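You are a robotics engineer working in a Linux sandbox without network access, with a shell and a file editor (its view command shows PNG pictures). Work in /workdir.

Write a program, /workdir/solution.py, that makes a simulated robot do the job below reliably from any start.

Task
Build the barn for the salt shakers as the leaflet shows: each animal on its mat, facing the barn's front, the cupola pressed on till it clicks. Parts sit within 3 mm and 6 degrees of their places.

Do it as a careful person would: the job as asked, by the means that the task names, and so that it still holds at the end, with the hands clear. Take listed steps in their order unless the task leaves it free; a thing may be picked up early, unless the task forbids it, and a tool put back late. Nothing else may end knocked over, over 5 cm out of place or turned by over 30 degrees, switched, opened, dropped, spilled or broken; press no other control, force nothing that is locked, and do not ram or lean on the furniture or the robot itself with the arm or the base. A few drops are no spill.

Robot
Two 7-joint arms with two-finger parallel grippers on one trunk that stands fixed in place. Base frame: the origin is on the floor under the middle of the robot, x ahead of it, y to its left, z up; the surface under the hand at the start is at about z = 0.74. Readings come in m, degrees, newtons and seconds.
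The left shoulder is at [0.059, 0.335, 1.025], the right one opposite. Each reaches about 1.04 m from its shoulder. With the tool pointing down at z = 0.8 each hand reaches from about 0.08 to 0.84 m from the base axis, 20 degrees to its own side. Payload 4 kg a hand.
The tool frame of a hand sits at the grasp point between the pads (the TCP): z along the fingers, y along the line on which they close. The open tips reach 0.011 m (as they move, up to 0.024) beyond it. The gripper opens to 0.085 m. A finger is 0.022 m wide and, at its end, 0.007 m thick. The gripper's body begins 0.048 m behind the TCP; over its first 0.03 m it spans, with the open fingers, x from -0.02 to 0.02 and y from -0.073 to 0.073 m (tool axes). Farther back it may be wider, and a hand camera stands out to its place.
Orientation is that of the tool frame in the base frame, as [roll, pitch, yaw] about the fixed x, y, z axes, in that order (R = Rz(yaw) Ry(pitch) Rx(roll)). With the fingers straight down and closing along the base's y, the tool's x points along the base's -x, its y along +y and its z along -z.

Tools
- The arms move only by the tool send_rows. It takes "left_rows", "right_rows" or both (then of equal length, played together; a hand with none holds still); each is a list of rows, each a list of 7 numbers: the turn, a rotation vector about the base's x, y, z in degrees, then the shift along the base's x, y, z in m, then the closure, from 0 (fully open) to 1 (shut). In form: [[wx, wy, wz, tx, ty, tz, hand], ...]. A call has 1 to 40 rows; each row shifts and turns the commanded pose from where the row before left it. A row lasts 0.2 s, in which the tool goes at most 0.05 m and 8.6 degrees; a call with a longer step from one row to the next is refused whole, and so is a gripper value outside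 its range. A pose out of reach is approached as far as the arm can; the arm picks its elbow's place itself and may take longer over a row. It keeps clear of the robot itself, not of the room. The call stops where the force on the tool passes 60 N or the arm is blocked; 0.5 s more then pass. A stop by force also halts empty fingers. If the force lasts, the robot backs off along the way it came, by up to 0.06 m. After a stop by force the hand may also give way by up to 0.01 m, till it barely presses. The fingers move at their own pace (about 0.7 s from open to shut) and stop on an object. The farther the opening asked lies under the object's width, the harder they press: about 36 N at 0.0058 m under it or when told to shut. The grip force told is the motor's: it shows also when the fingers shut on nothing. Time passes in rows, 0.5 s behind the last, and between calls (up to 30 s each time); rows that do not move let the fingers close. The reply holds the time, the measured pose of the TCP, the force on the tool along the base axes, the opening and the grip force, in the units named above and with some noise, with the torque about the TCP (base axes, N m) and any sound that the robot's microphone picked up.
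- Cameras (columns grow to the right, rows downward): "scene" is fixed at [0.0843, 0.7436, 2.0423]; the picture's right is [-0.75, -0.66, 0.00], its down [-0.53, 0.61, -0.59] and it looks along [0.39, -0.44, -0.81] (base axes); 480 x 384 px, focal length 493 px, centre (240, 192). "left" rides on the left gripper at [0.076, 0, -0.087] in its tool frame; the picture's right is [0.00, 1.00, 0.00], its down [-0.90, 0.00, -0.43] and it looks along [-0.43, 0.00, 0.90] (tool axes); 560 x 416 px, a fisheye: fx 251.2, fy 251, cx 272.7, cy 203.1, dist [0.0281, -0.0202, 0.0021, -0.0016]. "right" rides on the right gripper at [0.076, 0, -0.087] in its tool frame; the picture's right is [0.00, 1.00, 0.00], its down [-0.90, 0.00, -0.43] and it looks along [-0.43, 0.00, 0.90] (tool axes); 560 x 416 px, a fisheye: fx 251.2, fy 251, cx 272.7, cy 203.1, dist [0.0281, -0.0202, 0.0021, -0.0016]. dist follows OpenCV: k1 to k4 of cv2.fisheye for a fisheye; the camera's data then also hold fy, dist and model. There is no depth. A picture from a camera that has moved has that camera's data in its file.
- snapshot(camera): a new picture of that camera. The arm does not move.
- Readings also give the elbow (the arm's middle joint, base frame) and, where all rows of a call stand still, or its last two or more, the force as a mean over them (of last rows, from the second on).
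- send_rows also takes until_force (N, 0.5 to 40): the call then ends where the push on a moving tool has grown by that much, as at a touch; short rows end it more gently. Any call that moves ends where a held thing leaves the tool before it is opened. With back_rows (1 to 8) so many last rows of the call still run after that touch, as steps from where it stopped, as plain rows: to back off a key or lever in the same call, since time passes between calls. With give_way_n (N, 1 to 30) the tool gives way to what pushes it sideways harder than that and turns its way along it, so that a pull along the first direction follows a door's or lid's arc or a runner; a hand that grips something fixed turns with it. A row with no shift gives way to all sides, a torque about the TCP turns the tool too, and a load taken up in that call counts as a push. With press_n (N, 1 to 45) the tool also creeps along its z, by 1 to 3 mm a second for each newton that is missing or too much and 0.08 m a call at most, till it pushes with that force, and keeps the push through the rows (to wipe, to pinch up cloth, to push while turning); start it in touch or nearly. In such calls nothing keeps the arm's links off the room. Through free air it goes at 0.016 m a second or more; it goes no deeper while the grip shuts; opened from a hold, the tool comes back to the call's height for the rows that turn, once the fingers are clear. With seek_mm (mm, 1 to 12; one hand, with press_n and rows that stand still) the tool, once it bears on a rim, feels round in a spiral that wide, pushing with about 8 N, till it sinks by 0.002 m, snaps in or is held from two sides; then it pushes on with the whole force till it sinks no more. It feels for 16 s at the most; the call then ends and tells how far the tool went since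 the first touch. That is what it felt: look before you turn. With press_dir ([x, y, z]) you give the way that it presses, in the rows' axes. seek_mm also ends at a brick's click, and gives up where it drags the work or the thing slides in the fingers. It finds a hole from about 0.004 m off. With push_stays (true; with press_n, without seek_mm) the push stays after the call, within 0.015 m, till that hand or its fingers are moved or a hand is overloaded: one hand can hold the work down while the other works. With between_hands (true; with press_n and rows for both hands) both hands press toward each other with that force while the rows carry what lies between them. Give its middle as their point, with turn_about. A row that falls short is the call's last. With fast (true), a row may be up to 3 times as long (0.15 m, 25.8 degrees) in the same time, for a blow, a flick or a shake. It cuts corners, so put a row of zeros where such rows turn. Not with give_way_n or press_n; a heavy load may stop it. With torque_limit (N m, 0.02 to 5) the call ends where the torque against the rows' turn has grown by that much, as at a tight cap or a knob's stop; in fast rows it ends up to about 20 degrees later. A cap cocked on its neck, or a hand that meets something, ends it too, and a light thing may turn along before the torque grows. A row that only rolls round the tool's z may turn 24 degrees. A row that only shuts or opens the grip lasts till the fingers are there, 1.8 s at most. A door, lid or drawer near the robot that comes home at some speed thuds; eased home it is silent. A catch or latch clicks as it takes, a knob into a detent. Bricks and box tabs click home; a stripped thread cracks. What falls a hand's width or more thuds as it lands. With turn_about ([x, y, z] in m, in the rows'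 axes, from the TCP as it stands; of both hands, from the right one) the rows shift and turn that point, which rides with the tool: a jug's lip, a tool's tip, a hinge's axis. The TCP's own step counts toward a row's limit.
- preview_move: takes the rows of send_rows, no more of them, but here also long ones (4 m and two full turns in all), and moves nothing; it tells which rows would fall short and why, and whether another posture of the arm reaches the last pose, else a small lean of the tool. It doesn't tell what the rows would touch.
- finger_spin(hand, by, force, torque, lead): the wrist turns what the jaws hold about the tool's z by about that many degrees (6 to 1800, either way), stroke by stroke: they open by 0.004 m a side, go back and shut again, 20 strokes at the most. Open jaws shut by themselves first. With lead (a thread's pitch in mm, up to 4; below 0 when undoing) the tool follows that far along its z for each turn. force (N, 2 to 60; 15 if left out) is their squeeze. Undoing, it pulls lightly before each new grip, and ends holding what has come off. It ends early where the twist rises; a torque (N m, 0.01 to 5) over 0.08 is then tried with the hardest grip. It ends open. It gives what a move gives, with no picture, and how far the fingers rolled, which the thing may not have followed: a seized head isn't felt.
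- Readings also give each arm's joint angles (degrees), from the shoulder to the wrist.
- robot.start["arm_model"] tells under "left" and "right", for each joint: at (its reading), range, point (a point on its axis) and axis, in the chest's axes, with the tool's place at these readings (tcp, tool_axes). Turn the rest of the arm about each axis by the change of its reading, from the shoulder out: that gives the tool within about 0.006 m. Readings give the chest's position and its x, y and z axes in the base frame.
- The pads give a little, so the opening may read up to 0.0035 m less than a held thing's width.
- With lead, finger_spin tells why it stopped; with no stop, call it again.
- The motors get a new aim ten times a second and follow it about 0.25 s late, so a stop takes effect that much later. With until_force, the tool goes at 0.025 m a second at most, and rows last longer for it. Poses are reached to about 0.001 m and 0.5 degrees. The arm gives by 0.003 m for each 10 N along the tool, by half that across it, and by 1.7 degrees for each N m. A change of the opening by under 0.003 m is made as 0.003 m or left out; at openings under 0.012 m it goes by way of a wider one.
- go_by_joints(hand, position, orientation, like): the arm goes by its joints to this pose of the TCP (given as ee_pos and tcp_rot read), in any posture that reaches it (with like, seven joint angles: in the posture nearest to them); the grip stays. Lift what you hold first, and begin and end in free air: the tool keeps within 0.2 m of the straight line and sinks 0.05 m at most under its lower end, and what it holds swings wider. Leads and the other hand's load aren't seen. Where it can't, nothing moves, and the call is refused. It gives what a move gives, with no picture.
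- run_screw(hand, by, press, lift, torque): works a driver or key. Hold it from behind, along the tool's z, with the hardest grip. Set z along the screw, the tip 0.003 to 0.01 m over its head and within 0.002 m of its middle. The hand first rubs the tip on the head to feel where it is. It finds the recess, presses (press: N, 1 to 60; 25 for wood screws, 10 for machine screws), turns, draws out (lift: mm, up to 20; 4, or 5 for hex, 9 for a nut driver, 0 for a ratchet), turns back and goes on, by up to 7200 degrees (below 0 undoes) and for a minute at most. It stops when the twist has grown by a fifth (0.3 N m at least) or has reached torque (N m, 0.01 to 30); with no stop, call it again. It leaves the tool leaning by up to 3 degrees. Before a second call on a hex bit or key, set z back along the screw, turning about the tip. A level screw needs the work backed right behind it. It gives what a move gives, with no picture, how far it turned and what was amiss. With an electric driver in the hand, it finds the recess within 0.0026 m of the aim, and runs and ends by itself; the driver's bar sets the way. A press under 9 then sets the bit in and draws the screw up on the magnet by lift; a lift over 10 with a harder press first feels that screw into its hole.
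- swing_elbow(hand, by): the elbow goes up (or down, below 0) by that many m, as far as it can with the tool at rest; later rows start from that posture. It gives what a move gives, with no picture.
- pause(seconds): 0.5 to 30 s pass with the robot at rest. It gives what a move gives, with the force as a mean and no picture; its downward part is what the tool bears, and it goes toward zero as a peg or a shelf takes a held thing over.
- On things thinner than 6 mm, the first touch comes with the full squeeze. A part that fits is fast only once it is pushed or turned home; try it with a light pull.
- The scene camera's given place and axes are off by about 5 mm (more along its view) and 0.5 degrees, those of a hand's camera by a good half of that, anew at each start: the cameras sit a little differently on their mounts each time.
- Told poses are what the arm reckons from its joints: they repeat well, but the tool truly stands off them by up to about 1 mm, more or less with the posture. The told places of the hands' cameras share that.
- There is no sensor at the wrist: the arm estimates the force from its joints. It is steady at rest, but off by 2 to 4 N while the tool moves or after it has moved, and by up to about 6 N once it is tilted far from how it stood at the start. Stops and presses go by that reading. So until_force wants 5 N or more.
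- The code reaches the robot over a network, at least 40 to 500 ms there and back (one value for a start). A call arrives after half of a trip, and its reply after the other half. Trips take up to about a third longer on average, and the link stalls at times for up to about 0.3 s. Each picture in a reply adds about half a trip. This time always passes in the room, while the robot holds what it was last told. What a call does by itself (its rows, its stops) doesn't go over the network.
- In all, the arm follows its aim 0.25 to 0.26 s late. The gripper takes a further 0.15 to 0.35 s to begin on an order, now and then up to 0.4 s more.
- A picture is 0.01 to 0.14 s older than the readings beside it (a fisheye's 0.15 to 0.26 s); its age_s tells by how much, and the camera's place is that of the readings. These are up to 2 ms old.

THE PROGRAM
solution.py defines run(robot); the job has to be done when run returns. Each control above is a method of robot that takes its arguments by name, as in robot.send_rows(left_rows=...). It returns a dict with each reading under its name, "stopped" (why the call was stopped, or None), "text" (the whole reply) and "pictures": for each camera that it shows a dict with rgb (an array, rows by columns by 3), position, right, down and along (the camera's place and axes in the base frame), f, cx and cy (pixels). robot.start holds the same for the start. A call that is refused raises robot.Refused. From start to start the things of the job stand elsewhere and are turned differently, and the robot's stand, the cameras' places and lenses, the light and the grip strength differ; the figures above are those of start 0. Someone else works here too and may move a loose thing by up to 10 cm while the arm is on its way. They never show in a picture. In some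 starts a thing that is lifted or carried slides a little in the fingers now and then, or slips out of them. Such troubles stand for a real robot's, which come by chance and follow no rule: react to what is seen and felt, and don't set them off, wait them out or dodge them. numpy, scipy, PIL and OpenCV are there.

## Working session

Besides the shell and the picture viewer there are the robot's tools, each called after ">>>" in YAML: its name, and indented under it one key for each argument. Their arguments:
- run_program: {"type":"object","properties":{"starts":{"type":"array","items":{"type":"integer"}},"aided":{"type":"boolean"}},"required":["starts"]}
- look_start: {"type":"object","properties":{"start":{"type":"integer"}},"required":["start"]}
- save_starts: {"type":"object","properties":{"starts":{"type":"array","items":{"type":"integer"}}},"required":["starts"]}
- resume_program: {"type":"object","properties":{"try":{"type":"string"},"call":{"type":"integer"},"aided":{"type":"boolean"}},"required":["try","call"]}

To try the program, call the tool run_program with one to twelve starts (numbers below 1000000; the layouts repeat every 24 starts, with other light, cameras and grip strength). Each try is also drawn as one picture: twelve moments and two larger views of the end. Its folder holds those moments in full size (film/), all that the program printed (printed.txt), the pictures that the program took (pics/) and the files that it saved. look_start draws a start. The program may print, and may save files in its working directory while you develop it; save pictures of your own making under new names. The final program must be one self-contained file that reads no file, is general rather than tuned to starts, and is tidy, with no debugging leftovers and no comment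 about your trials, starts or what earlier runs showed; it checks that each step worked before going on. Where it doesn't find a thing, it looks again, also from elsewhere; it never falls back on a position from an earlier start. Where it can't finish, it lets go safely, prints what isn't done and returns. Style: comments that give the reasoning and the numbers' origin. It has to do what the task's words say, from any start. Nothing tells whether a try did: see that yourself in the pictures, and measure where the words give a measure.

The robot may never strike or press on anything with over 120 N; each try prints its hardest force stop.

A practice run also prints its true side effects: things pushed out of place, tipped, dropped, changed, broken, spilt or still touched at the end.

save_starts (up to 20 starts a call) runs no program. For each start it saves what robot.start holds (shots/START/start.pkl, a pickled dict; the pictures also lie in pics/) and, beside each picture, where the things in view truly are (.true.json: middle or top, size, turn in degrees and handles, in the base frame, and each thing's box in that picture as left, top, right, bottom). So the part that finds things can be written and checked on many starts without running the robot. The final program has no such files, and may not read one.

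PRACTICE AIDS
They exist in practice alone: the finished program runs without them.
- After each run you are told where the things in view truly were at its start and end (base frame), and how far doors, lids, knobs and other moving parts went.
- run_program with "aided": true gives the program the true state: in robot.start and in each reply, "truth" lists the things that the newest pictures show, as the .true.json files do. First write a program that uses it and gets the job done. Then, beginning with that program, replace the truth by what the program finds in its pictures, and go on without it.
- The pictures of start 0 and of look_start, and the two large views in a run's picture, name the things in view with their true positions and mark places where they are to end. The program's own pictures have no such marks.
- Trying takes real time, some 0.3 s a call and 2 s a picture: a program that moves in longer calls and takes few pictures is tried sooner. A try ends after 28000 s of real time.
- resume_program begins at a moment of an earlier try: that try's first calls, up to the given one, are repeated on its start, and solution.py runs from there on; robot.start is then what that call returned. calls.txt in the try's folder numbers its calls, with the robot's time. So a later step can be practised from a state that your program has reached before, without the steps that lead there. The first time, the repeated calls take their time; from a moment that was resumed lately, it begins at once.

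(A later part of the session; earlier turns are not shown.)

```bash
cd /workdir && cp -r src src_022 && cat v/j1.txt | cut -c1-160 && cat src/a_geometry.py src/e_arm.py
```

```text
0 0 OK base [590.  50. 760. -80.] moves 22 shoves 0 cpu 32s [(5.1, 'vane*')]
1 1 OK base [ 570.  -10.  760. -120.] moves 23 shoves 0 cpu 107s [(3.1, 'vane*')]
2 2 OK base [590. -55. 760. -90.] moves 22 shoves 0 cpu 28s [(3.3, 'vane*')]
3 3 OK base [590.  35. 760. -90.] moves 22 shoves 0 cpu 32s [(3.9, 'vane*')]
4 4 OK base [590. -55. 760. -80.] moves 24 shoves 0 cpu 181s [(3.6, 'vane*'), (5.6, 'base')]
5 5 OK base [ 490.  -10.  760. -110.] moves 24 shoves 0 cpu 260s []
6 6 OK base [610. -40. 760. -90.] moves 21 shoves 0 cpu 88s [(4.1, 'vane*')]
7 7 OK base [570.  35. 760. -90.] moves 21 shoves 0 cpu 50s [(3.4, 'vane*')]
8 8 OK base [560.  70. 760. -92.] moves 19 shoves 0 cpu 31s [(4.3, 'vane*')]
9 9 OK base [530.   5. 760. -90.] moves 22 shoves 0 cpu 34s [(3.1, 'vane*')]
10 10 OK base [610. -85. 760. -90.] moves 21 shoves 0 cpu 35s [(3.5, 'back wall'), (3.6, 'vane*')]
11 11 OK base [550. -25. 760. -90.] moves 22 shoves 0 cpu 36s [(3.8, 'vane*')]
12 12 OK base [570.  80. 760. -90.] moves 22 shoves 0 cpu 53s [(8.0, 'vane*')]
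13 13 OK base [ 570.    5.  760. -100.] moves 22 shoves 0 cpu 34s [(4.2, 'vane*')]
14 14 OK base [610. -25. 760. -90.] moves 22 shoves 0 cpu 35s [(3.8, 'vane*')]
15 15 OK base [560. -45. 760. -83.] moves 19 shoves 0 cpu 29s [(3.4, 'vane*')]
16 16 OK base [ 490.   50.  760. -100.] moves 20 shoves 0 cpu 28s []
17 17 OK base [610. -70. 760. -90.] moves 21 shoves 0 cpu 30s [(3.6, 'vane*')]
18 18 OK base [ 610. -100.  760.  -80.] moves 21 shoves 0 cpu 28s [(3.9, 'vane*')]
19 19 OK base [610. -25. 760. -90.] moves 23 shoves 0 cpu 30s [(3.8, 'vane*')]
20 20 OK base [ 470.  -25.  760. -110.] moves 24 shoves 0 cpu 36s []
21 21 OK base [550. -25. 760. -90.] moves 20 shoves 0 cpu 30s [(3.1, 'vane*')]
22 22 OK base [572. -78. 760. -98.] moves 19 shoves 0 cpu 31s []
23 23 OK base [ 590. -100.  760.  -90.] moves 23 shoves 0 cpu 39s [(6.0, 'vane*')]
24 0 OK base [590.  35. 760. -80.] moves 22 shoves 0 cpu 32s [(4.6, 'vane*')]
25 1 OK base [ 570.  -10.  760. -120.] moves 23 shoves 0 cpu 115s [(3.1, 'vane*')]
26 2 OK base [590. -55. 760. -90.] moves 22 shoves 0 cpu 38s [(3.3, 'vane*')]
27 3 OK base [590.  35. 760. -90.] moves 22 shoves 0 cpu 32s [(3.9, 'vane*')]
28 4 OK base [590. -55. 760. -80.] moves 24 shoves 0 cpu 33s [(3.6, 'vane*'), (5.6, 'base')]
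29 5 OK base [ 470.  -10.  760. -100.] moves 24 shoves 0 cpu 39s []
30 6 OK base [610. -40. 760. -90.] moves 21 shoves 0 cpu 27s [(4.1, 'vane*')]
31 7 OK base [570.  35. 760. -90.] moves 21 shoves 0 cpu 35s [(3.4, 'vane*')]
32 8 OK base [561.  72. 760. -93.] moves 19 shoves 0 cpu 32s [(4.4, 'vane*')]
33 9 OK base [530.   5. 760. -90.] moves 23 shoves 0 cpu 28s [(3.1, 'vane*')]
34 10 OK base [610. -85. 760. -90.] moves 21 shoves 0 cpu 32s [(3.4, 'back wall'), (3.6, 'vane*')]
35 11 OK base [550. -25. 760. -90.] moves 22 shoves 0 cpu 36s [(3.7, 'vane*')]
36 12 OK base [570.  80. 760. -90.] moves 22 shoves 1 cpu 82s []
37 13 OK base [ 570.    5.  760. -100.] moves 22 shoves 0 cpu 46s [(4.2, 'vane*')]
38 14 OK base [610. -25. 760. -90.] moves 22 shoves 0 cpu 33s [(4.7, 'vane*')]
39 15 OK base [559. -46. 760. -84.] moves 19 shoves 0 cpu 29s [(3.4, 'vane*')]
40 16 OK base [ 490.   50.  760. -100.] moves 20 shoves 0 cpu 34s []
41 17 OK base [610. -70. 760. -90.] moves 21 shoves 0 cpu 34s [(3.6, 'vane*')]
42 18 OK base [ 610. -100.  760.  -80.] moves 21 shoves 0 cpu 25s [(3.9, 'vane*')]
43 19 OK base [610. -25. 760. -90.] moves 23 shoves 0 cpu 34s [(3.8, 'vane*')]
44 20 OK base [650. -40. 760. -60.] moves 21 shoves 0 cpu 21s [(6.9, 'vane*')]
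45 21 OK base [550. -25. 760. -90.] moves 20 shoves 0 cpu 32s [(3.1, 'vane*')]
46 22 OK base [574. -81. 760. -98.] moves 19 shoves 0 cpu 25s []
47 23 OK base [ 590. -100.  760. -100.] moves 23 shoves 0 cpu 31s [(4.5, 'vane*')]
import collections
import contextlib
import copy
import functools
import itertools
import math

import cv2
import numpy as np
from scipy import fft
from scipy.spatial import ConvexHull
from scipy.spatial.transform import Rotation

# ----------------------------------------------------------------------------
# Poses and solids. All lengths are mm and all angles degrees; a pose is a 4x4.
# ----------------------------------------------------------------------------


def pose(x=0.0, y=0.0, z=0.0, yaw=0.0, pitch=0.0, roll=0.0):
    (ca, sa), (cb, sb), (cc, sc) = ((math.cos(a), math.sin(a)) for a in map(math.radians, (yaw, pitch, roll)))
    return np.array([[ca * cb, ca * sb * sc - sa * cc, ca * sb * cc + sa * sc, x],
                     [sa * cb, sa * sb * sc + ca * cc, sa * sb * cc - ca * sc, y],
                     [-sb, cb * sc, cb * cc, z], [0, 0, 0, 1]])


def frame(origin, axes):
    T = np.eye(4)
    T[:3, :3], T[:3, 3] = axes, origin
    return T


def inv(T):
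    return np.linalg.inv(T)     # transposing would let rounding errors grow from move to move


def apply(T, points):
    return np.asarray(points, float) @ T[:3, :3].T + T[:3, 3]


def shifted(T, by):
    return frame(T[:3, 3] + by, T[:3, :3])


def raised(T, by):
    return shifted(T, (0, 0, by))


def spin(rotvec):
    return cv2.Rodrigues(np.radians(np.array(rotvec, float)))[0]


def turn_between(A, B):
    """The rotation vector, in the outer axes, that turns pose A into pose B."""
    return Rotation.from_matrix(B[:3, :3] @ A[:3, :3].T).as_rotvec(degrees=True)


def apart(A, B):
    """Distance and angle between two poses."""
    return norm(B[:3, 3] - A[:3, 3]), norm(turn_between(A, B))


def within(A, B, distance, turn):
    return bool(np.all(np.less(apart(A, B), (distance, turn))))


def heading(T):
    return math.degrees(math.atan2(T[1, 0], T[0, 0]))


def wrap(angle):
    return (angle + 180) % 360 - 180


def norm(v):
    return float(np.linalg.norm(v))


def unit(v):
    return np.asarray(v, float) / norm(v)


def angle(u, v):
    return math.degrees(math.acos(min(max(unit(u) @ unit(v), -1), 1)))


def bounds(things):
    """The low and the high corner of the box round some (shape, pose) things."""
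    points = np.concatenate([apply(T, shape.skin(12)) for shape, T in things])
    return points.min(0), points.max(0)


def between(A, B, step, turn):
    """Poses from after A up to B on the straight way, at most a step and a turn apart."""
    count = max(1, *np.ceil(np.divide(apart(A, B), (step, turn))))
    shift, rotvec = B[:3, 3] - A[:3, 3], turn_between(A, B)
    return [frame(A[:3, 3] + t * shift, spin(t * rotvec) @ A[:3, :3]) for t in np.arange(1, count + 1) / count]


class Hull:
    """A convex solid with flat faces. As paint it only recolours what it encloses."""

    def __init__(self, points, colour, paint=False):
        hull = ConvexHull(points)
        planes = np.unique(hull.equations.round(5), axis=0)
        self.normals, self.offsets = planes[:, :3], -planes[:, 3]
        self.corners = hull.points[hull.vertices]
        self.triangles = hull.points[hull.simplices]
        self.colour, self.paint = np.float32(colour), paint

    def outside(self, points):
        """How far the points are outside (a lower bound); negative inside."""
        return (self.normals @ points.T - self.offsets[:, None]).max(0)

    def skin(self, step):
        """Points all over the surface, about a step apart."""
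        points = []
        for a, b, c in self.triangles:
            n = int(max(norm(b - a), norm(c - a), norm(c - b)) / step) + 1
            i, j = np.tril_indices(n + 1)
            points.append(a + np.outer(i, b - a) / n + np.outer(j, c - b) / n)
        return np.concatenate(points)

    def cast(self, eye, x, y):
        """Inverse depth (0 for a miss) and normal of what the rays (x, y, 1) of a
        pinhole at the pose `eye` hit. A plane's inverse depth is linear in x and y."""
        gaps = self.offsets - self.normals @ eye[:3, 3]
        front = gaps < 0
        if not front.any():
            return None
        k = np.float32(self.normals @ eye[:3, :3] / np.where(gaps == 0, 1e-6, gaps)[:, None])[:, :, None, None]
        planes = k[:, 0] * x + (k[:, 1] * y + k[:, 2])
        entries = planes[front]
        near = entries.min(0)
        hit = near > planes[~front].max(0, initial=0)
        return near * hit, lambda where: self.normals[front][entries[:, where].argmin(0)]


class Egg:
    """An ellipsoid, turned about its centre by roll, pitch and yaw."""

    def __init__(self, centre, radii, colour, roll=0, pitch=0, yaw=0, paint=False):
        self.centre, self.radii = np.array(centre, float), np.array(radii, float)
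        self.axes = pose(yaw=yaw, pitch=pitch, roll=roll)[:3, :3]
        self.squash = (self.axes / self.radii).T        # maps it onto the unit ball
        self.corners = self.centre + np.array(list(itertools.product(*zip(-self.radii, self.radii)))) @ self.axes.T
        self.colour, self.paint = np.float32(colour), paint

    def outside(self, points):
        q = (points - self.centre) @ self.squash.T
        size = np.linalg.norm(q, axis=-1) + 1e-9
        return size * (size - 1) / (np.linalg.norm(q / self.radii, axis=-1) + 1e-9)

    def skin(self, step):
        n = int(13 * (self.radii.max() / step) ** 2) + 12
        z = np.linspace(-1, 1, n)
        turn, r = 2.39996 * np.arange(n), np.sqrt(1 - z * z)       # the golden angle spreads them evenly
        return self.centre + (np.c_[r * np.cos(turn), r * np.sin(turn), z] * self.radii) @ self.axes.T

    def cast(self, eye, x, y):
        start = self.squash @ (eye[:3, 3] - self.centre)
        far = start @ start - 1
        if far <= 0:
            return None
        rays = [m[0] * x + (m[1] * y + m[2]) for m in self.squash @ eye[:3, :3]]
        along = -sum(s * r for s, r in zip(start, rays))
        root = along * along - far * sum(r * r for r in rays)
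        near = np.float32((along + np.sqrt(np.abs(root))) / far * ((root > 0) & (along > 0)))

        def normal(where):
            n = (start + np.stack([r[where] for r in rays], -1) / near[where][:, None]) @ self.squash
            return n / np.linalg.norm(n, axis=1, keepdims=True)
        return near, normal


def box(x, y, z, colour, paint=False):
    """A box; each extent is a (low, high) pair, or a full size about zero."""
    return Hull(list(itertools.product(*[(-e / 2, e / 2) if np.isscalar(e) else e for e in (x, y, z)])), colour, paint)


def around(middle, size):
    return middle - size / 2, middle + size / 2


def plate(outline, thickness, colour, paint=False):
    """An (x, z) outline given a thickness along y."""
    sides = (-thickness / 2, thickness / 2) if np.isscalar(thickness) else thickness
    return Hull([(x, y, z) for x, z in outline for y in sides], colour, paint)


def mirrored(outline):
    return list(outline) + [(-x, z) for x, z in outline]


def lathe(profile, colour, x=0, y=0, sides=24, paint=False):
    """A round solid about an upright axis, from (radius, z) pairs."""
    turns = np.arange(sides) * 2 * np.pi / sides
    grow = 2 / (1 + math.cos(math.pi / sides))      # so that the polygon has the circle's mean width
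    return Hull([(x + grow * r * math.cos(a), y + grow * r * math.sin(a), z) for r, z in profile for a in turns],
                colour, paint)


class Shape:
    """A rigid thing made of solids."""

    def __init__(self, *solids, shaded=True):
        self.solids, self.shaded = solids, shaded
        self.matter = [s for s in solids if not s.paint]
        corners = np.concatenate([s.corners for s in self.matter])
        self.low, self.high = corners.min(0), corners.max(0)
        self.corners = np.array(list(itertools.product(*zip(self.low, self.high))))
        self.middle, self.radius = (self.low + self.high) / 2, norm(self.high - self.low) / 2
        self.lows, self.highs = (np.array([end(s.corners, axis=0) for s in self.matter]) for end in (np.min, np.max))
        self.skins = {}

    def outside(self, points):
        return np.min([s.outside(points) for s in self.matter], axis=0)

    def nearest(self, points, limit):
        """The least distance of any of the points, if that is under the limit."""
        far = max(limit, 0)
        for axis in (2, 1, 0):
            points = points[np.abs(points[:, axis] - self.middle[axis]) < self.high[axis] - self.middle[axis] + far]
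            if not len(points):
                return limit
        near = np.all((self.lows < points.max(0) + far) & (self.highs > points.min(0) - far), axis=1)
        return min((self.matter[index].outside(points).min() for index in np.flatnonzero(near)), default=limit)

    def skin(self, step):
        """Points all over the surface. The corners come first, so that thinning out keeps them."""
        if step not in self.skins:
            points = np.concatenate([s.corners for s in self.matter] + [s.skin(step) for s in self.matter])
            points = points[np.abs(self.outside(points)) < 0.5]
            self.skins[step] = points[np.unique(np.round(points / (0.6 * step)), axis=0, return_index=True)[1]]
        return self.skins[step]


class Room:
    """Things, as (shape, pose), to keep clear of."""

    def __init__(self, things):
        self.things = [(shape, inv(T)) for shape, T in things]
        corners = np.array([apply(T, shape.corners) for shape, T in things]).reshape(-1, 8, 3)
        self.low, self.high = corners.min(1), corners.max(1)

    def gaps(self, things, limit):
        """The distance, up to a limit, of each pair that may be nearer than that; below 0 where they overlap."""
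        far = max(limit, 0)
        for shape, T in things:
            corners = apply(T, shape.corners)
            for index in np.flatnonzero(np.all((self.low < corners.max(0) + far) & (self.high > corners.min(0) - far), axis=1)):
                other, back = self.things[index]
                skin = shape.skin(12 if limit >= 15 else max(2.5, round(shape.radius / 25)))
                yield other.nearest(apply(back @ T, skin), limit)

    def gap(self, things, limit):
        return min([limit, *self.gaps(things, limit)])

    def clears(self, things, gap):
        return all(found >= gap for found in self.gaps(things, gap))


# ----------------------------------------------------------------------------
# The arms: what they reach, how they get round things, and the calls that move them.
# ----------------------------------------------------------------------------


class Setback(Exception):
    """Something went wrong that a new look and another try may put right."""


class Missing(Setback):
    """A thing is not where it was thought to be. `last` is its last known pose, if it is not in the scene."""

    def __init__(self, name, why, last=None):
        super().__init__(f"the {name} {why}")
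        self.name, self.last = name, last


DOWN = pose(pitch=180)      # a tool that points down, with its camera on the robot's side
REACH = 731                 # shoulder to wrist; 735 would be the stretched arm
CRUISE_GAP = 20             # kept on the way: errors of a far look (3) and of a fast row (5), with room to spare
LOADED_GAP = 28             # and room for a load to slide down in the fingers
NEAR_GAP = 3                # kept in slow, straight moves among things that were seen from close by


def coordinates(T, near):
    """Position, lean (a level rotation vector) and yaw of a tool, with the yaw within half a turn of `near`."""
    axis = np.cross((0, 0, -1), T[:3, 2])
    lean = axis / (norm(axis) + 1e-12) * angle((0, 0, -1), T[:3, 2])
    yaw = heading(spin(-lean) @ T[:3, :3] @ DOWN[:3, :3])
    return np.array([*T[:3, 3], *lean[:2], near + wrap(yaw - near)])


def tool_at(c):
    return frame(c[:3], spin((c[3], c[4], 0))) @ pose(yaw=c[5]) @ DOWN


class Arm:
    """An arm's geometry, reckoned with the elbow up. The robot swings it outward, which only gives more room."""

    def __init__(self, side):
        self.sign = 1 if side == "left" else -1
        self.shoulder = np.array([59, 335 * self.sign, 1025])
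        self.home = pose(370, 490 * self.sign, 1110, 150 * self.sign) @ DOWN     # over the top of anything on the table

    def wrist(self, T):
        """The wrist's centre, from the shoulder."""
        return T[:3, 3] - WRIST_BACK * T[:3, 2] - self.shoulder

    def joints(self, T):
        x, y, z = self.wrist(T)
        span = min(max(math.hypot(x, y, z), 200), UPPER_ARM + FOREARM - 1e-6)
        bearing, rise = math.degrees(math.atan2(y, x)), math.degrees(math.atan2(z, math.hypot(x, y)))
        j2 = 90 - rise - math.degrees(math.acos((UPPER_ARM ** 2 + span ** 2 - FOREARM ** 2) / (2 * UPPER_ARM * span)))
        j4 = math.degrees(math.acos((span ** 2 - UPPER_ARM ** 2 - FOREARM ** 2) / (2 * UPPER_ARM * FOREARM)))
        R = pose(yaw=bearing, pitch=j2 + j4)[:3, :3].T @ T[:3, :3]
        j5, j6, j7 = (math.degrees(math.atan2(*p)) for p in
                      ((R[1, 2], R[0, 2]), (math.hypot(R[0, 2], R[1, 2]), R[2, 2]), (-R[2, 1], R[2, 0])))
        return [-self.sign * bearing, j2, 0, j4, self.sign * j5, j6, self.sign * j7]

    def ease(self, T):
        """1 for a pose well within all limits, 0 at the edge of one, below 0 beyond it. The joints' ranges are
        cut by what the elbow's outward swing takes; the wrist stays off the trunk and over the table."""
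        wrist = self.wrist(T)
        span, (x, y, _) = norm(wrist), wrist + self.shoulder
        if span > REACH:
            return -1
        j5, j6, j7 = self.joints(T)[4:]
        return min(1, (REACH - span) / 50, (span - 280) / 50, (x - 220) / 50, (630 - abs(y)) / 40, (y * self.sign + 260) / 80,
                   (125 - abs(j5)) / 30, (j6 - 10) / 15, (113 - j6) / 10, (j7 + 150) / 25, (172 - j7) / 25)

    def links(self, T):
        j1, j2, _, j4 = self.joints(T)[:4]
        upper = pose(*self.shoulder, -self.sign * j1, j2)
        return list(zip(LINKS, (upper, upper @ pose(z=UPPER_ARM, pitch=j4))))

    def coordinates(self, T, j7=None):
        """A tool's coordinates, with the yaw counted in whole turns as the last joint has to make them."""
        j1, *_, usual = self.joints(T)
        return coordinates(T, self.sign * (180 - j1 - (usual if j7 is None else j7)))

    def leg(self, a, b, step):
        """Poses between two sets of coordinates, drawn in toward the shoulder where they are out of reach."""
        count = math.ceil(max(norm((b - a)[:3]) / step, (norm((b - a)[3:5]) + abs(b[5] - a[5])) / 8))
        poses = [tool_at(a + (b - a) * (i + 1) / count) for i in range(count)]
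        return [shifted(T, self.wrist(T) * min(REACH / norm(self.wrist(T)) - 1, 0)) for T in poses]

    def route(self, start, goal, body, room, cruising, j7=None):
        """The lowest clear way, as three lists of poses: straight up, across, straight down. None if there is none."""
        a, b = self.coordinates(start, j7), self.coordinates(goal)
        rising, sinking = (min(NEAR_GAP, room.gap(body(T), NEAR_GAP + 1) - 1) for T in (start, goal))

        def clear(poses, gap):
            return all(room.clears(body(T), gap) and self.joints(T)[5] < 115 and norm(self.wrist(T)) > 255 for T in poses)
        for level in np.arange(min(a[2], b[2]), max(a[2], b[2]) + 250, 25):
            top, over = (np.r_[c[:2], max(c[2], level), c[3:]] for c in (a, b))
            up, across, down = self.leg(a, top, 15), self.leg(top, over, 36), self.leg(over, b, 15)
            if clear((up[-1:] or [start]) + across[::-1], cruising) and clear(up, rising) and clear(down, sinking):
                return up, across, down
        return None


class Link:
    """The line to the robot, with its latest readings."""

    def __init__(self, robot):
        self.robot, self.reading = robot, robot.start
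        self.clicks = 0

    def call(self, control, **arguments):
        try:
            self.reading = getattr(self.robot, control)(**arguments)
        except self.robot.Refused as refusal:
            raise Setback(f"the robot refused {control}: {refusal}") from None
        self.clicks += any(line.startswith("heard") and ("snap" in line or "click" in line)
                           for line in self.reading["text"].splitlines())
        return self.reading


class Hand:
    """One hand: its commanded pose and opening, its camera, and the thing that it holds."""

    def __init__(self, link, side):
        self.link, self.side, self.arm = link, side, Arm(side)
        self.aim, self.opening = self.pose, OPEN
        self.mount = MOUNT
        self.load = self.grasp = None       # the name of what it holds, and how

    def read(self, key):
        return self.link.reading[f"{self.side}_{key}"]

    @property
    def pose(self):
        return pose(*np.multiply(self.read("ee_pos"), 1000), *self.read("tcp_rot")[::-1])

    @property
    def width(self):
        return min(1000 * self.read("width"), OPEN)

    @property
    def held(self):
        """The load's pose in the tool frame."""
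        return inv(self.grasp.tool)

    def body(self, T, width=None, load=None):
        """All that moves with the tool, at a pose of it: as it is now, or with another opening and (shape, pose) load."""
        if width is None:
            width, load = self.width, self.load and (SHAPES[self.load], self.held)
        things = [(gripper(round(width)), T), (WRIST, T), *self.arm.links(T)]
        return [(load[0], T @ load[1]), *things] if load else things

    def check_load(self, path=()):
        """The thinnest thing held is 3 thick, so fingers that are nearer than 1.2 are empty.
        On a path, the hand goes on for about two rows after it has lost its load."""
        if self.load and self.width < 1.2:
            name, self.load, path = self.load, None, path or [self.pose]
            row = np.argmin([apart(T, self.pose)[0] for T in path])
            raise Missing(name, "has slipped out of the fingers", path[max(row - 2, 0)] @ self.held)

    def send(self, path, **options):
        """Go through poses, one a row, and tell why the move was stopped, or None."""
        closure = min(max(1 - self.opening / OPEN, 0), 1)
        rows = [[*turn_between(A, B), *(B[:3, 3] - A[:3, 3]) / 1000, closure] for A, B in zip([self.aim, *path], path)]
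        for first in range(0, len(rows), 40):
            reply = self.link.call("send_rows", **{f"{self.side}_rows": np.array(rows[first:first + 40]).tolist()}, **options)
            self.aim = self.pose if reply["stopped"] else path[:first + 40][-1]
            if "left the tool" in (reply["stopped"] or ""):
                self.link.call("pause", seconds=1)      # the fingers take 0.7 s to shut
            self.check_load(path)
            if reply["stopped"]:
                return reply["stopped"]
        return None

    def follow(self, path):
        """Go through free air and come to rest; three still rows let the lag run out."""
        goal = path[-1]
        for _ in range(3):
            stopped = self.send([*path, goal, goal, goal])
            if stopped:
                raise Setback(f"the {self.side} hand was stopped: {stopped}")
            off, turned = apart(self.pose, goal)
            if off < 1.6 and turned < 0.8:
                return
            self.aim = self.pose
            if off > 12 or turned > 6:
                break
            path = between(self.aim, goal, 10, 4)
        raise Setback(f"the {self.side} hand stays {off:.0f} mm and {turned:.0f} degrees off its aim")

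    def move(self, goal, step=20):
        self.follow(between(self.aim, goal, step, step / 5))

    def feel(self, path, force=7):
        """Go slowly along a straight path until the tool meets something; tell whether it did.
        The force reading wanders by 2 to 4 N in a move, so less than 7 would stop it for nothing."""
        start, way = self.aim, path[-1][:3, 3] - self.aim[:3, 3]
        if not self.send([*path, path[-1]], until_force=force):
            return False
        # After a touch the commanded pose lies on the path, as far along as the tool got.
        self.aim = shifted(start, way * ((self.pose - start)[:3, 3] @ way) / (way @ way))
        return True

    def press(self, force, **options):
        """Push straight down for three seconds."""
        self.send([self.aim] * 15, press_n=force, press_dir=[0, 0, -1], **options)
        self.aim = self.pose

    def rise(self):
        """Go straight up to the height of the home, or as far as the arm can."""
        self.send(between(self.aim, raised(self.aim, max(self.arm.home[2, 3] - self.aim[2, 3], 1)), 40, 8))

    def unfold(self):
        """Go home by the joints, elbow up. That way is not straight, so the hand has to be high up."""
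        home = self.arm.home
        self.link.call("go_by_joints", hand=self.side, position=(home[:3, 3] / 1000).tolist(), like=self.arm.joints(home),
                       orientation=Rotation.from_matrix(home[:3, :3]).as_euler("xyz", degrees=True).tolist())
        self.aim = self.pose

    def open_to(self, opening):
        """An opening of 0 grips: the fingers stop on what is between them."""
        self.opening = opening
        self.send([self.aim])

    def snapshot(self):
        """The camera's data, and the tool's pose that goes with them."""
        data = self.link.robot.snapshot(camera=self.side)["pictures"][self.side]
        u, _, v = np.linalg.svd(np.c_[data["right"], data["down"], data["along"]])
        return data, frame(1000 * np.array(data["position"]), u @ v) @ inv(MOUNT)

    def picture(self, shot=None):
        data, tool = shot or self.snapshot()
        return Picture(data, tool @ self.mount, [(gripper(round(self.width)), tool)])

    def calibrate(self, shots):
        """Find how the camera sits from the open fingers, which stay put in pictures while all else blurs away."""
        data = {**shots[0][0], "rgb": np.mean([data["rgb"] for data, _ in shots], axis=0)}
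        found = fit([(gripper(OPEN), np.eye(4))], DOWN, [Picture(data, DOWN @ MOUNT, [])],
                    freedom=(3, 3, 3, 1, 1, 1), levels=(8, 4, 2, 1))
        self.mount = inv(found.pose) @ DOWN @ MOUNT
```

```bash
cd /workdir && cat src/f_grasps.py
```

```text
# ----------------------------------------------------------------------------
# Grasps, in each thing's own frame.
# ----------------------------------------------------------------------------

FEEL_FROM = 8       # a felt grasp is approached to this height, and from there straight down


class Grasp(collections.namedtuple("Grasp", "tool width cost up settled", defaults=(None, None))):
    """The tool's pose with the fingers shut on a width. A felt grasp takes a thing by so little that its depth
    is found by touch; `up` is the way out of it. One that tips the thing as it closes turns into `settled`."""

    @property
    def felt(self):
        return self.up is not None

    def ready(self, rise=FEEL_FROM):
        return shifted(self.tool, rise * self.up) if self.felt else self.tool


FROM_ABOVE, ALL_ROUND = range(-90, 91, 15), range(-180, 180, 20)


def bites(centre, width, past, turns=(0,), sides=(0,), leans=FROM_ABOVE, cost=0):
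    """Grasps whose fingertips go `past` a centre, closing along y turned by `turns` and tipped by `sides`."""
    return [Grasp(pose(*centre, turn, roll=side) @ pose(pitch=-lean) @ pose(yaw=flip) @ DOWN @ pose(z=past - tip_reach(width)),
                  width, cost + abs(side) / 40 + abs(lean) / 300)
            for turn, side, lean, flip in itertools.product(turns, sides, leans, (0, 180))]


def pinches(top, width, depth, leans, cost=0):
    """Felt grasps that close along x, with the pads' lowest edge at a depth under the level frame `top`
    and the middle of what they touch right under it. The pads' ends are flat to 7.9 either side;
    as they lean, that middle moves out to their low corner."""
    grasps = []
    for lean, flip in itertools.product(leans, (90, -90)):
        tips = top @ pose(z=-depth, roll=lean) @ pose(y=7.9 * np.sign(lean))
        tips = shifted(tips, -top[:3, 1] * (inv(top) @ tips)[1, 3] * max(1 - abs(lean) / (4.5 * depth), 0))
        grasps.append(Grasp(tips @ pose(yaw=flip) @ DOWN @ pose(z=-tip_reach(width)), width, cost + abs(lean) / 60, top[:3, 2]))
    return grasps


def plate_bites(offsets, heights, thickness):
    """Bites on a plate's faces, with the fingertips down to one of some heights: the first is the firmest."""
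    return [grasp for x in offsets for rank, z in enumerate(heights)
            for grasp in bites((x, 0, z + 7), thickness, 7, cost=abs(x) / 100 + 0.3 * rank)]


def tipping_bites(offsets, z, top, thickness):
    """Bites that tip a plate about its foot, as its slots allow, which gains 7 of reach for each degree.
    Tipped about any other line, it would jerk the loose rack and topple its neighbours."""
    return [Grasp(pose(roll=side) @ bite.tool, thickness + 2 * top * math.sin(math.radians(abs(side))),
                  bite.cost + 0.6 + abs(side) / 6, settled=bite)
            for bite in plate_bites(offsets, (z,), thickness) for side in (-10, -6, 6, 10)]


def vane_pinches(roll):
    """The lying vane's collar is 6.2 over the table. Pads that keep to the stem's side of it leave the arrow free
    for the other hand. Where something stands in their way, the collar's other side or the arrow's ends have to do."""
    return (pinches(pose(z=-5.5, roll=-roll), 12, 6.4, (-8, 0, 8))
            + pinches(pose(z=1, roll=-roll), 12, 5.8, (-32, -20, 20, 32), cost=0.3)
            + pinches(pose(z=5.5, roll=-roll), 12, 4.9, (-8, 0, 8), cost=0.6)
            + pinches(pose(z=ARROW_Z, roll=-roll), 52.2, 2.4, (-10, 0, 10), cost=1.4))


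VANE_ROLL = 100         # it lies on its collar and the edge of its arrow
GRASPS = {
    # The base has nothing to hold but the 74.2 between two slots; the fingers go 6.4 into them.
    BASE: [grasp for x in (0, -STALL, STALL) for grasp in
           pinches(pose(x), 74.2, 6.3, range(-36, 37, 6), cost=1.5 * abs(x) / STALL)],
    BACK_WALL: plate_bites((0, -30, 30, -60, 60, -90, 90), (56, 68), 8) + tipping_bites((0, -30, 30, -60, 60), 68, 89, 8),
    END_WALL: plate_bites((0, -18, 18), (62, 72), 8),
    DIVIDER: plate_bites((0, -14, 14), (22, 35), 8),
    GATE: plate_bites((0, -19, 19, -23, 23), (6, 17), 6) + [g for y in (-4, -7) for g in bites((0, y, 15), 67.6, 9, turns=(90,))],
    GABLE: plate_bites((0,), (72, 82), 6) + tipping_bites((0,), 82, 108.5, 6),
    RAIL: plate_bites((0, -12, 12, -16, 16, -68, 68), (3, 9), 6),
    LOFT: bites((0, 0, 13), 10, 10, turns=(90,)) + bites((0, 0, 16), 10, 8, turns=(90,), cost=0.3)
    + bites((0, 0, 16), 40, 8, cost=0.9),
    ROOF: bites((0, 0, 130), 32, 10, turns=(90,)) + bites((0, 0, 133), 32, 7, turns=(0, 90), cost=0.2)
    + bites((0, 0, 135), 32, 5, turns=(0, 90), cost=0.5),
    # The knuckles stand 32 proud of the pads and the walls only 37 from a mat's middle: outer animals go by the head.
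    COW: bites((0, 5, 30.2), 29.5, 12, turns=(90,)) + bites((0, -17.9, 46.4), 23.7, 5, sides=(18,))
    + bites((0, -17.9, 46.4), 23.7, 9, sides=(18,), cost=-0.2),
    PIG: bites((0, 2, 22.8), 30, 15, turns=(90,)) + bites((0, 2, 22.8), 30, 7, turns=(90,), cost=0.3),
    RABBIT: bites((0, -5.7, 66), 19.6, 15, turns=(90,)) + bites((0, -5.7, 66), 19.6, 7, turns=(90,), cost=0.3)
    + bites((0, -7.5, 59), 5.8, 8, sides=(-15,), cost=0.8),
    HEN: bites((0, -12.8, 54.6), 15.8, 15, turns=(90,)) + bites((0, -12.8, 54.6), 15.8, 7, turns=(90,), cost=0.3),
    OWL: bites((0, 2.5, 27.4), 40.4, 13, turns=(90,)) + bites((0, 2.5, 27.4), 40.4, 5, turns=(90,), cost=0.3)
    + bites((0, 0, 50), 34.7, 3, turns=(90, 60, 120), cost=0.8),
    CUPOLA: bites((0, 0, 23), 32, 16, turns=range(0, 180, 30)),
    # Lying, the vane is taken by its collar; standing, by its stem with the arrow between the pads, or else by the arrow.
    VANE: vane_pinches(VANE_ROLL) + vane_pinches(-VANE_ROLL) + bites((0, 0, 13), 5.4, 5) + bites((-15, 0, ARROW_Z), 3, 8, cost=1.5)
    + bites((-19, 0, ARROW_Z), 3, 6, cost=1.7) + bites((17, 0, ARROW_Z), 3, 7, cost=2),
}


def edge_pinches(spots, thickness):
    """A plate that lies flat is taken by two opposite edges, at spots (x, z, width, turn from the plate's x)."""
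    return [grasp for (x, z, width, turn), side in itertools.product(spots, (1, -1)) for grasp in
            pinches(pose(x, side * thickness / 2, z, roll=-90 * side) @ pose(yaw=turn), width, thickness, (-20, 0, 20))]


def rim_bites(spots, thickness):
    """A plate that leans on something is taken by whichever edge stands free, at spots (x, z)."""
    return [grasp for x, z in spots for grasp in bites((x, 0, z), thickness, 6, leans=ALL_ROUND, cost=0.5)]


def clasps(shape, centre):
    """Bites from all sides on a rounded thing, wherever the pads meet it at nearly opposite points."""
    grasps, skin = [], shape.skin(2.5)
    for bite in bites(centre, OPEN, 6, range(0, 180, 45), range(-60, 91, 30), ALL_ROUND):
        tips = bite.tool @ pose(z=tip_reach(OPEN))
        points = apply(inv(tips), skin)
        points = points[(np.abs(points[:, 0]) < 11) & (points[:, 2] < 0)]
        low, high = points[:, 1].min(), points[:, 1].max()
        a, b = points[points[:, 1] < low + 1].mean(0), points[points[:, 1] > high - 1].mean(0)
        askew, width = angle(b - a, (0, 1, 0)), high - low
        # Within 15 degrees the pads hold even if their friction is only 0.3.
        if askew < 15 and width < 72 and max(a[2], b[2]) < -2:
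            grasps.append(Grasp(tips @ pose(y=(low + high) / 2, z=-tip_reach(width)), width, 0.5 + askew / 15))
    return grasps


@functools.lru_cache(maxsize=None)
def spare_grasps(shape):
    """More grasps, for a thing that has fallen. Plates wider than the hand have only their tabs to pinch."""
    if shape in (*ANIMALS.values(), CUPOLA):
        return clasps(shape, shape.skin(2.5).mean(0))
    return {
        BACK_WALL: edge_pinches([(x, -13, 30, 0) for x in (-STALL, STALL)], 8)
        + rim_bites([(-116, 45), (116, 45), (0, 12), (0, 77)], 8),
        END_WALL: edge_pinches([(0, z, 72, 0) for z in (30, 45)], 8) + rim_bites([(-24, 45), (24, 45), (0, 4)], 8),
        DIVIDER: edge_pinches([(0, z, 72, 0) for z in (12, 25)], 8) + rim_bites([(-24, 25), (24, 25), (0, 4)], 8),
        GATE: edge_pinches([(0, 12, 67.6, 0), (-27, 14, 28, 90), (27, 14, 28, 90)], 6) + rim_bites([(-22, 14), (22, 14), (0, 2)], 6),
        GABLE: edge_pinches([(x, -13, 30, 0) for x in (-50, 50)], 6) + rim_bites([(-70, 35), (70, 35), (0, 12)], 6),
        RAIL: edge_pinches([(x, 11, 22, 90) for x in (0, -77, 77)], 6) + rim_bites([(-73, 11), (73, 11), (0, 8)], 6),
        LOFT: [grasp for x, y in ((-126, 0), (126, 0), (0, -39), (0, 39)) for grasp in
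               bites((x, y, -6), LOFT_THICK, 6, sides=(90,), leans=ALL_ROUND, cost=-1.5)],
        ROOF: [grasp for x in (-EAVE_X, EAVE_X) for y in (-36, 0, 36) for grasp in
               bites((x, y, 6), 16, 3, turns=(90,), leans=ALL_ROUND, cost=0.5)],
        VANE: rim_bites([(-20, ARROW_Z), (18, ARROW_Z)], 3),
    }.get(shape, [])


# ----------------------------------------------------------------------------
# The choice of hand and grasp.
# ----------------------------------------------------------------------------

Access = collections.namedtuple("Access", "opening margin retreat")
# A hand's share of a carry: it takes the thing to the goal with this index, or to a meeting, where it hands it over.
Plan = collections.namedtuple("Plan", "cost hand grasp goal meeting then", defaults=(None, None))

CLEAR = 16          # lifted by this, a part's tabs (10) are well out of their slots
HOVER = 26          # and from this height they still clear them after a slide in the fingers
LEAST_GAP = 1.5     # three times what a close look errs by


def bare_hand(tool, width):
    return [(gripper(round(width)), tool), (WRIST, tool)]


def access(name, T, grasp, room):
    """How the fingers best get to and from a grasp on a thing at T, or None: their opening, the
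    least gap on the way, and how far back along the tool the hand is free to open fully."""
    tool, itself = T @ grasp.ready(), Room([] if name == "base" else [(SHAPES[name], T)])

    def hand(width, back):
        return bare_hand(tool @ pose(z=-back), width)
    # Shut to within 2 of the thing on either side, the fingers must not have met another part of it yet.
    if not (itself.clears(hand(grasp.width + 4, 0), 1) and room.clears(hand(grasp.width, 0), 1)):
        return None
    margin, opening = LEAST_GAP, None
    # Under 13 the gripper would open by way of a wider opening. The base's slots leave 1 of play a side.
    for width in (76.3,) if name == "base" else np.clip(grasp.width + np.array([7, 10, 14, 20]), 13, OPEN):
        way = [part for back in (0, 8, 18, 30, 45) for part in hand(width, back)]
        least = itself.gap(way, room.gap(way, 8))
        if least > margin:
            margin, opening = least, width
    retreat = next((back for back in (70, 90, 120) if opening and room.clears(hand(OPEN, back), 15)), None)
    return Access(opening, margin, retreat) if retreat else None


def tightness(way):
    return (max(7 - way.margin, 0) / 4) ** 2 if way else math.inf


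def effort(arm, tool):
    """What speaks against working with the tool there: little ease, or much lean."""
    lean = angle(tool[:3, 2], (0, 0, -1))
    if lean > 66 or arm.ease(tool) < 0:
        return math.inf
    ease = min(arm.ease(tool), arm.ease(raised(tool, 30)), arm.ease(tool @ pose(z=-70)) + 0.1)
    return 1 - ease + (lean / 50) ** 2 if ease >= 0 else math.inf


def hover(name, goal, room):
    """Where a thing waits over its goal: a little to one side if it would else brush past a neighbour."""
    def clearance(T):
        return room.gap([(SHAPES[name], T)], 5.5)
    return max((raised(goal, HOVER) @ pose(x, y) for x, y in ((0, 0), (0, -7), (7, 0), (-7, 0), (0, 7))), key=clearance)


class Carry:
    """The ways to carry a thing from its start to one of some goals. A holder has it in its fingers already."""

    def __init__(self, hands, name, start, goals, room, grasps=None, holder=None):
        self.hands, self.name, self.start, self.goals, self.room, self.holder = hands, name, start, goals, room, holder
        self.grasps = ([holder.grasp._replace(up=None)] if holder else []) + (grasps or GRASPS[SHAPES[name]])
        self.tightness = functools.lru_cache(maxsize=None)(
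            lambda index, number: tightness(access(name, start if number is None else goals[number], self.grasps[index], room)))

    def takings(self):
        """(cost, grasp's index, hand) wherever a hand reaches a grasp at the start."""
        if self.holder:
            yield 0, 0, self.holder
            return
        for (index, grasp), hand in itertools.product(enumerate(self.grasps), self.hands):
            tool = self.start @ grasp.tool
            cost = grasp.cost + effort(hand.arm, tool)
            if cost < math.inf:
                # Stretched farther than 815, an arm may be blocked when it tries to raise the base's 5 N.
                yield cost + 4 * (self.name == "base" and norm((tool[:3, 3] - hand.arm.shoulder)[:2]) > 815), index, hand

    def passable(self, hand, grasp, start, end):
        body = functools.partial(hand.body, width=grasp.width, load=(SHAPES[self.name], inv(grasp.tool)))
        return hand.arm.route(start @ grasp.tool, end @ grasp.tool, body, self.room, LOADED_GAP) is not None

    def direct(self):
        """The best plan for one hand, or None."""
        options = [(cost + effort(hand.arm, goal @ self.grasps[index].tool), index, number, hand)
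                   for cost, index, hand in self.takings() for number, goal in enumerate(self.goals)]
        best, plan = math.inf, None
        for cost, index, number, hand in sorted(options, key=lambda option: option[0]):
            if cost >= best:
                break
            cost += self.tightness(index, None)
            if cost < best and cost + self.tightness(index, number) < best and self.passable(
                    hand, self.grasps[index], raised(self.start, CLEAR), hover(self.name, self.goals[number], self.room)):
                best = cost + self.tightness(index, number)
                plan = Plan(best, hand, self.grasps[index], number)
        return plan

    def relayed(self, spots):
        """A plan in which one hand picks the thing up and the other takes it over above one of some spots, or None."""
        puttings = [(grasp.cost + effort(hand.arm, goal @ grasp.tool), index, number, hand)
                    for index, grasp in enumerate(self.grasps) if not (grasp.felt or grasp.settled)
                    for number, goal in enumerate(self.goals) for hand in self.hands]

        def best(options, tight):
            reached = sorted((option for option in options if option[0] < math.inf), key=lambda option: option[0])
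            rated = ((option[0] + tight(*option[1:-1]), *option[1:]) for option in reached[:400])
            return list(itertools.islice((option for option in rated if option[0] < math.inf), 80))
        pairs = []
        for (taking, first, giver), (putting, second, number, taker) in itertools.product(
                best(self.takings(), lambda index: self.tightness(index, None)), best(puttings, self.tightness)):
            # The wrists need some 65 degrees between them; beyond 125 the tools would have to lean too far.
            spread = angle(self.grasps[first].tool[:3, 2], self.grasps[second].tool[:3, 2])
            if giver is not taker and 65 < spread < 125:
                pairs.append((taking + putting + (spread / 70) ** 2, first, second, number, giver, taker))
        crowding = functools.lru_cache(maxsize=None)(lambda i, j: self.crowding(self.grasps[i], self.grasps[j]))
        roomy = ((cost + crowding(first, second), first, second, *rest)
                 for cost, first, second, *rest in sorted(pairs, key=lambda pair: pair[0])[:600])
        roomy = itertools.islice((pair for pair in roomy if pair[0] < math.inf), 40)
        for cost, first, second, number, giver, taker in sorted(roomy, key=lambda pair: pair[0]):
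            plan = Plan(cost, giver, self.grasps[first], number, None, Plan(cost, taker, self.grasps[second], number))
            meeting = self.meeting(plan, spots)
            if meeting is not None:
                return plan._replace(meeting=meeting)
        return None

    def crowding(self, given, taken):
        """What speaks against both hands holding the thing at once: one has to get in, and the other out."""
        cost = tightness(access(self.name, np.eye(4), taken, Room(bare_hand(given.tool, given.width))))
        if cost == math.inf:
            return cost
        return cost + tightness(access(self.name, np.eye(4), given._replace(up=None), Room(bare_hand(taken.tool, taken.width))))

    def meeting(self, plan, spots):
        """The thing's pose for a handover: low over free table, with each hand coming down from its own side."""
        shares, shape = (plan, plan.then), SHAPES[self.name]
        a, b = (share.grasp.tool[:3, 2] for share in shares)
        up, leftward = -unit(a + b), plan.hand.arm.sign * unit(b - a)
        square = inv(frame(shape.middle, np.c_[np.cross(leftward, up), leftward, up]))
        options = []
        for yaw, pitch, roll in itertools.product((0, -30, 30, -60, 60), (0, -25), (0, -20, 20)):
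            turned = pose(yaw=yaw, pitch=pitch, roll=roll) @ square
            lowest = TABLE_Z - apply(turned, shape.corners)[:, 2].min()
            for (crowded, x, y), high in itertools.product(spots, (70, 140, 230)):
                T = shifted(turned, (x, y, lowest + high))
                cost = crowded / 2 + high / 150 + effort(plan.hand.arm, T @ plan.grasp.tool)
                if cost < math.inf:
                    options.append((cost + effort(plan.then.hand.arm, T @ plan.then.grasp.tool), len(options), T))
        for _, _, T in sorted(option for option in options if option[0] < math.inf)[:150]:
            there, back = ([share.hand.body(T @ share.grasp.tool @ pose(z=-by), OPEN) for share in shares] for by in (0, 70))
            if (self.room.clears([(shape, T), *there[0], *there[1], *back[0], *back[1]], LOADED_GAP)
                    and Room(there[0][2:]).clears(there[1], 40) and Room(there[1][2:]).clears(there[0], 40)
                    and self.passable(plan.hand, plan.grasp, raised(self.start, CLEAR), T)
                    and self.passable(plan.then.hand, plan.then.grasp, T, hover(self.name, self.goals[plan.goal], self.room))):
                return T
        return None
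```

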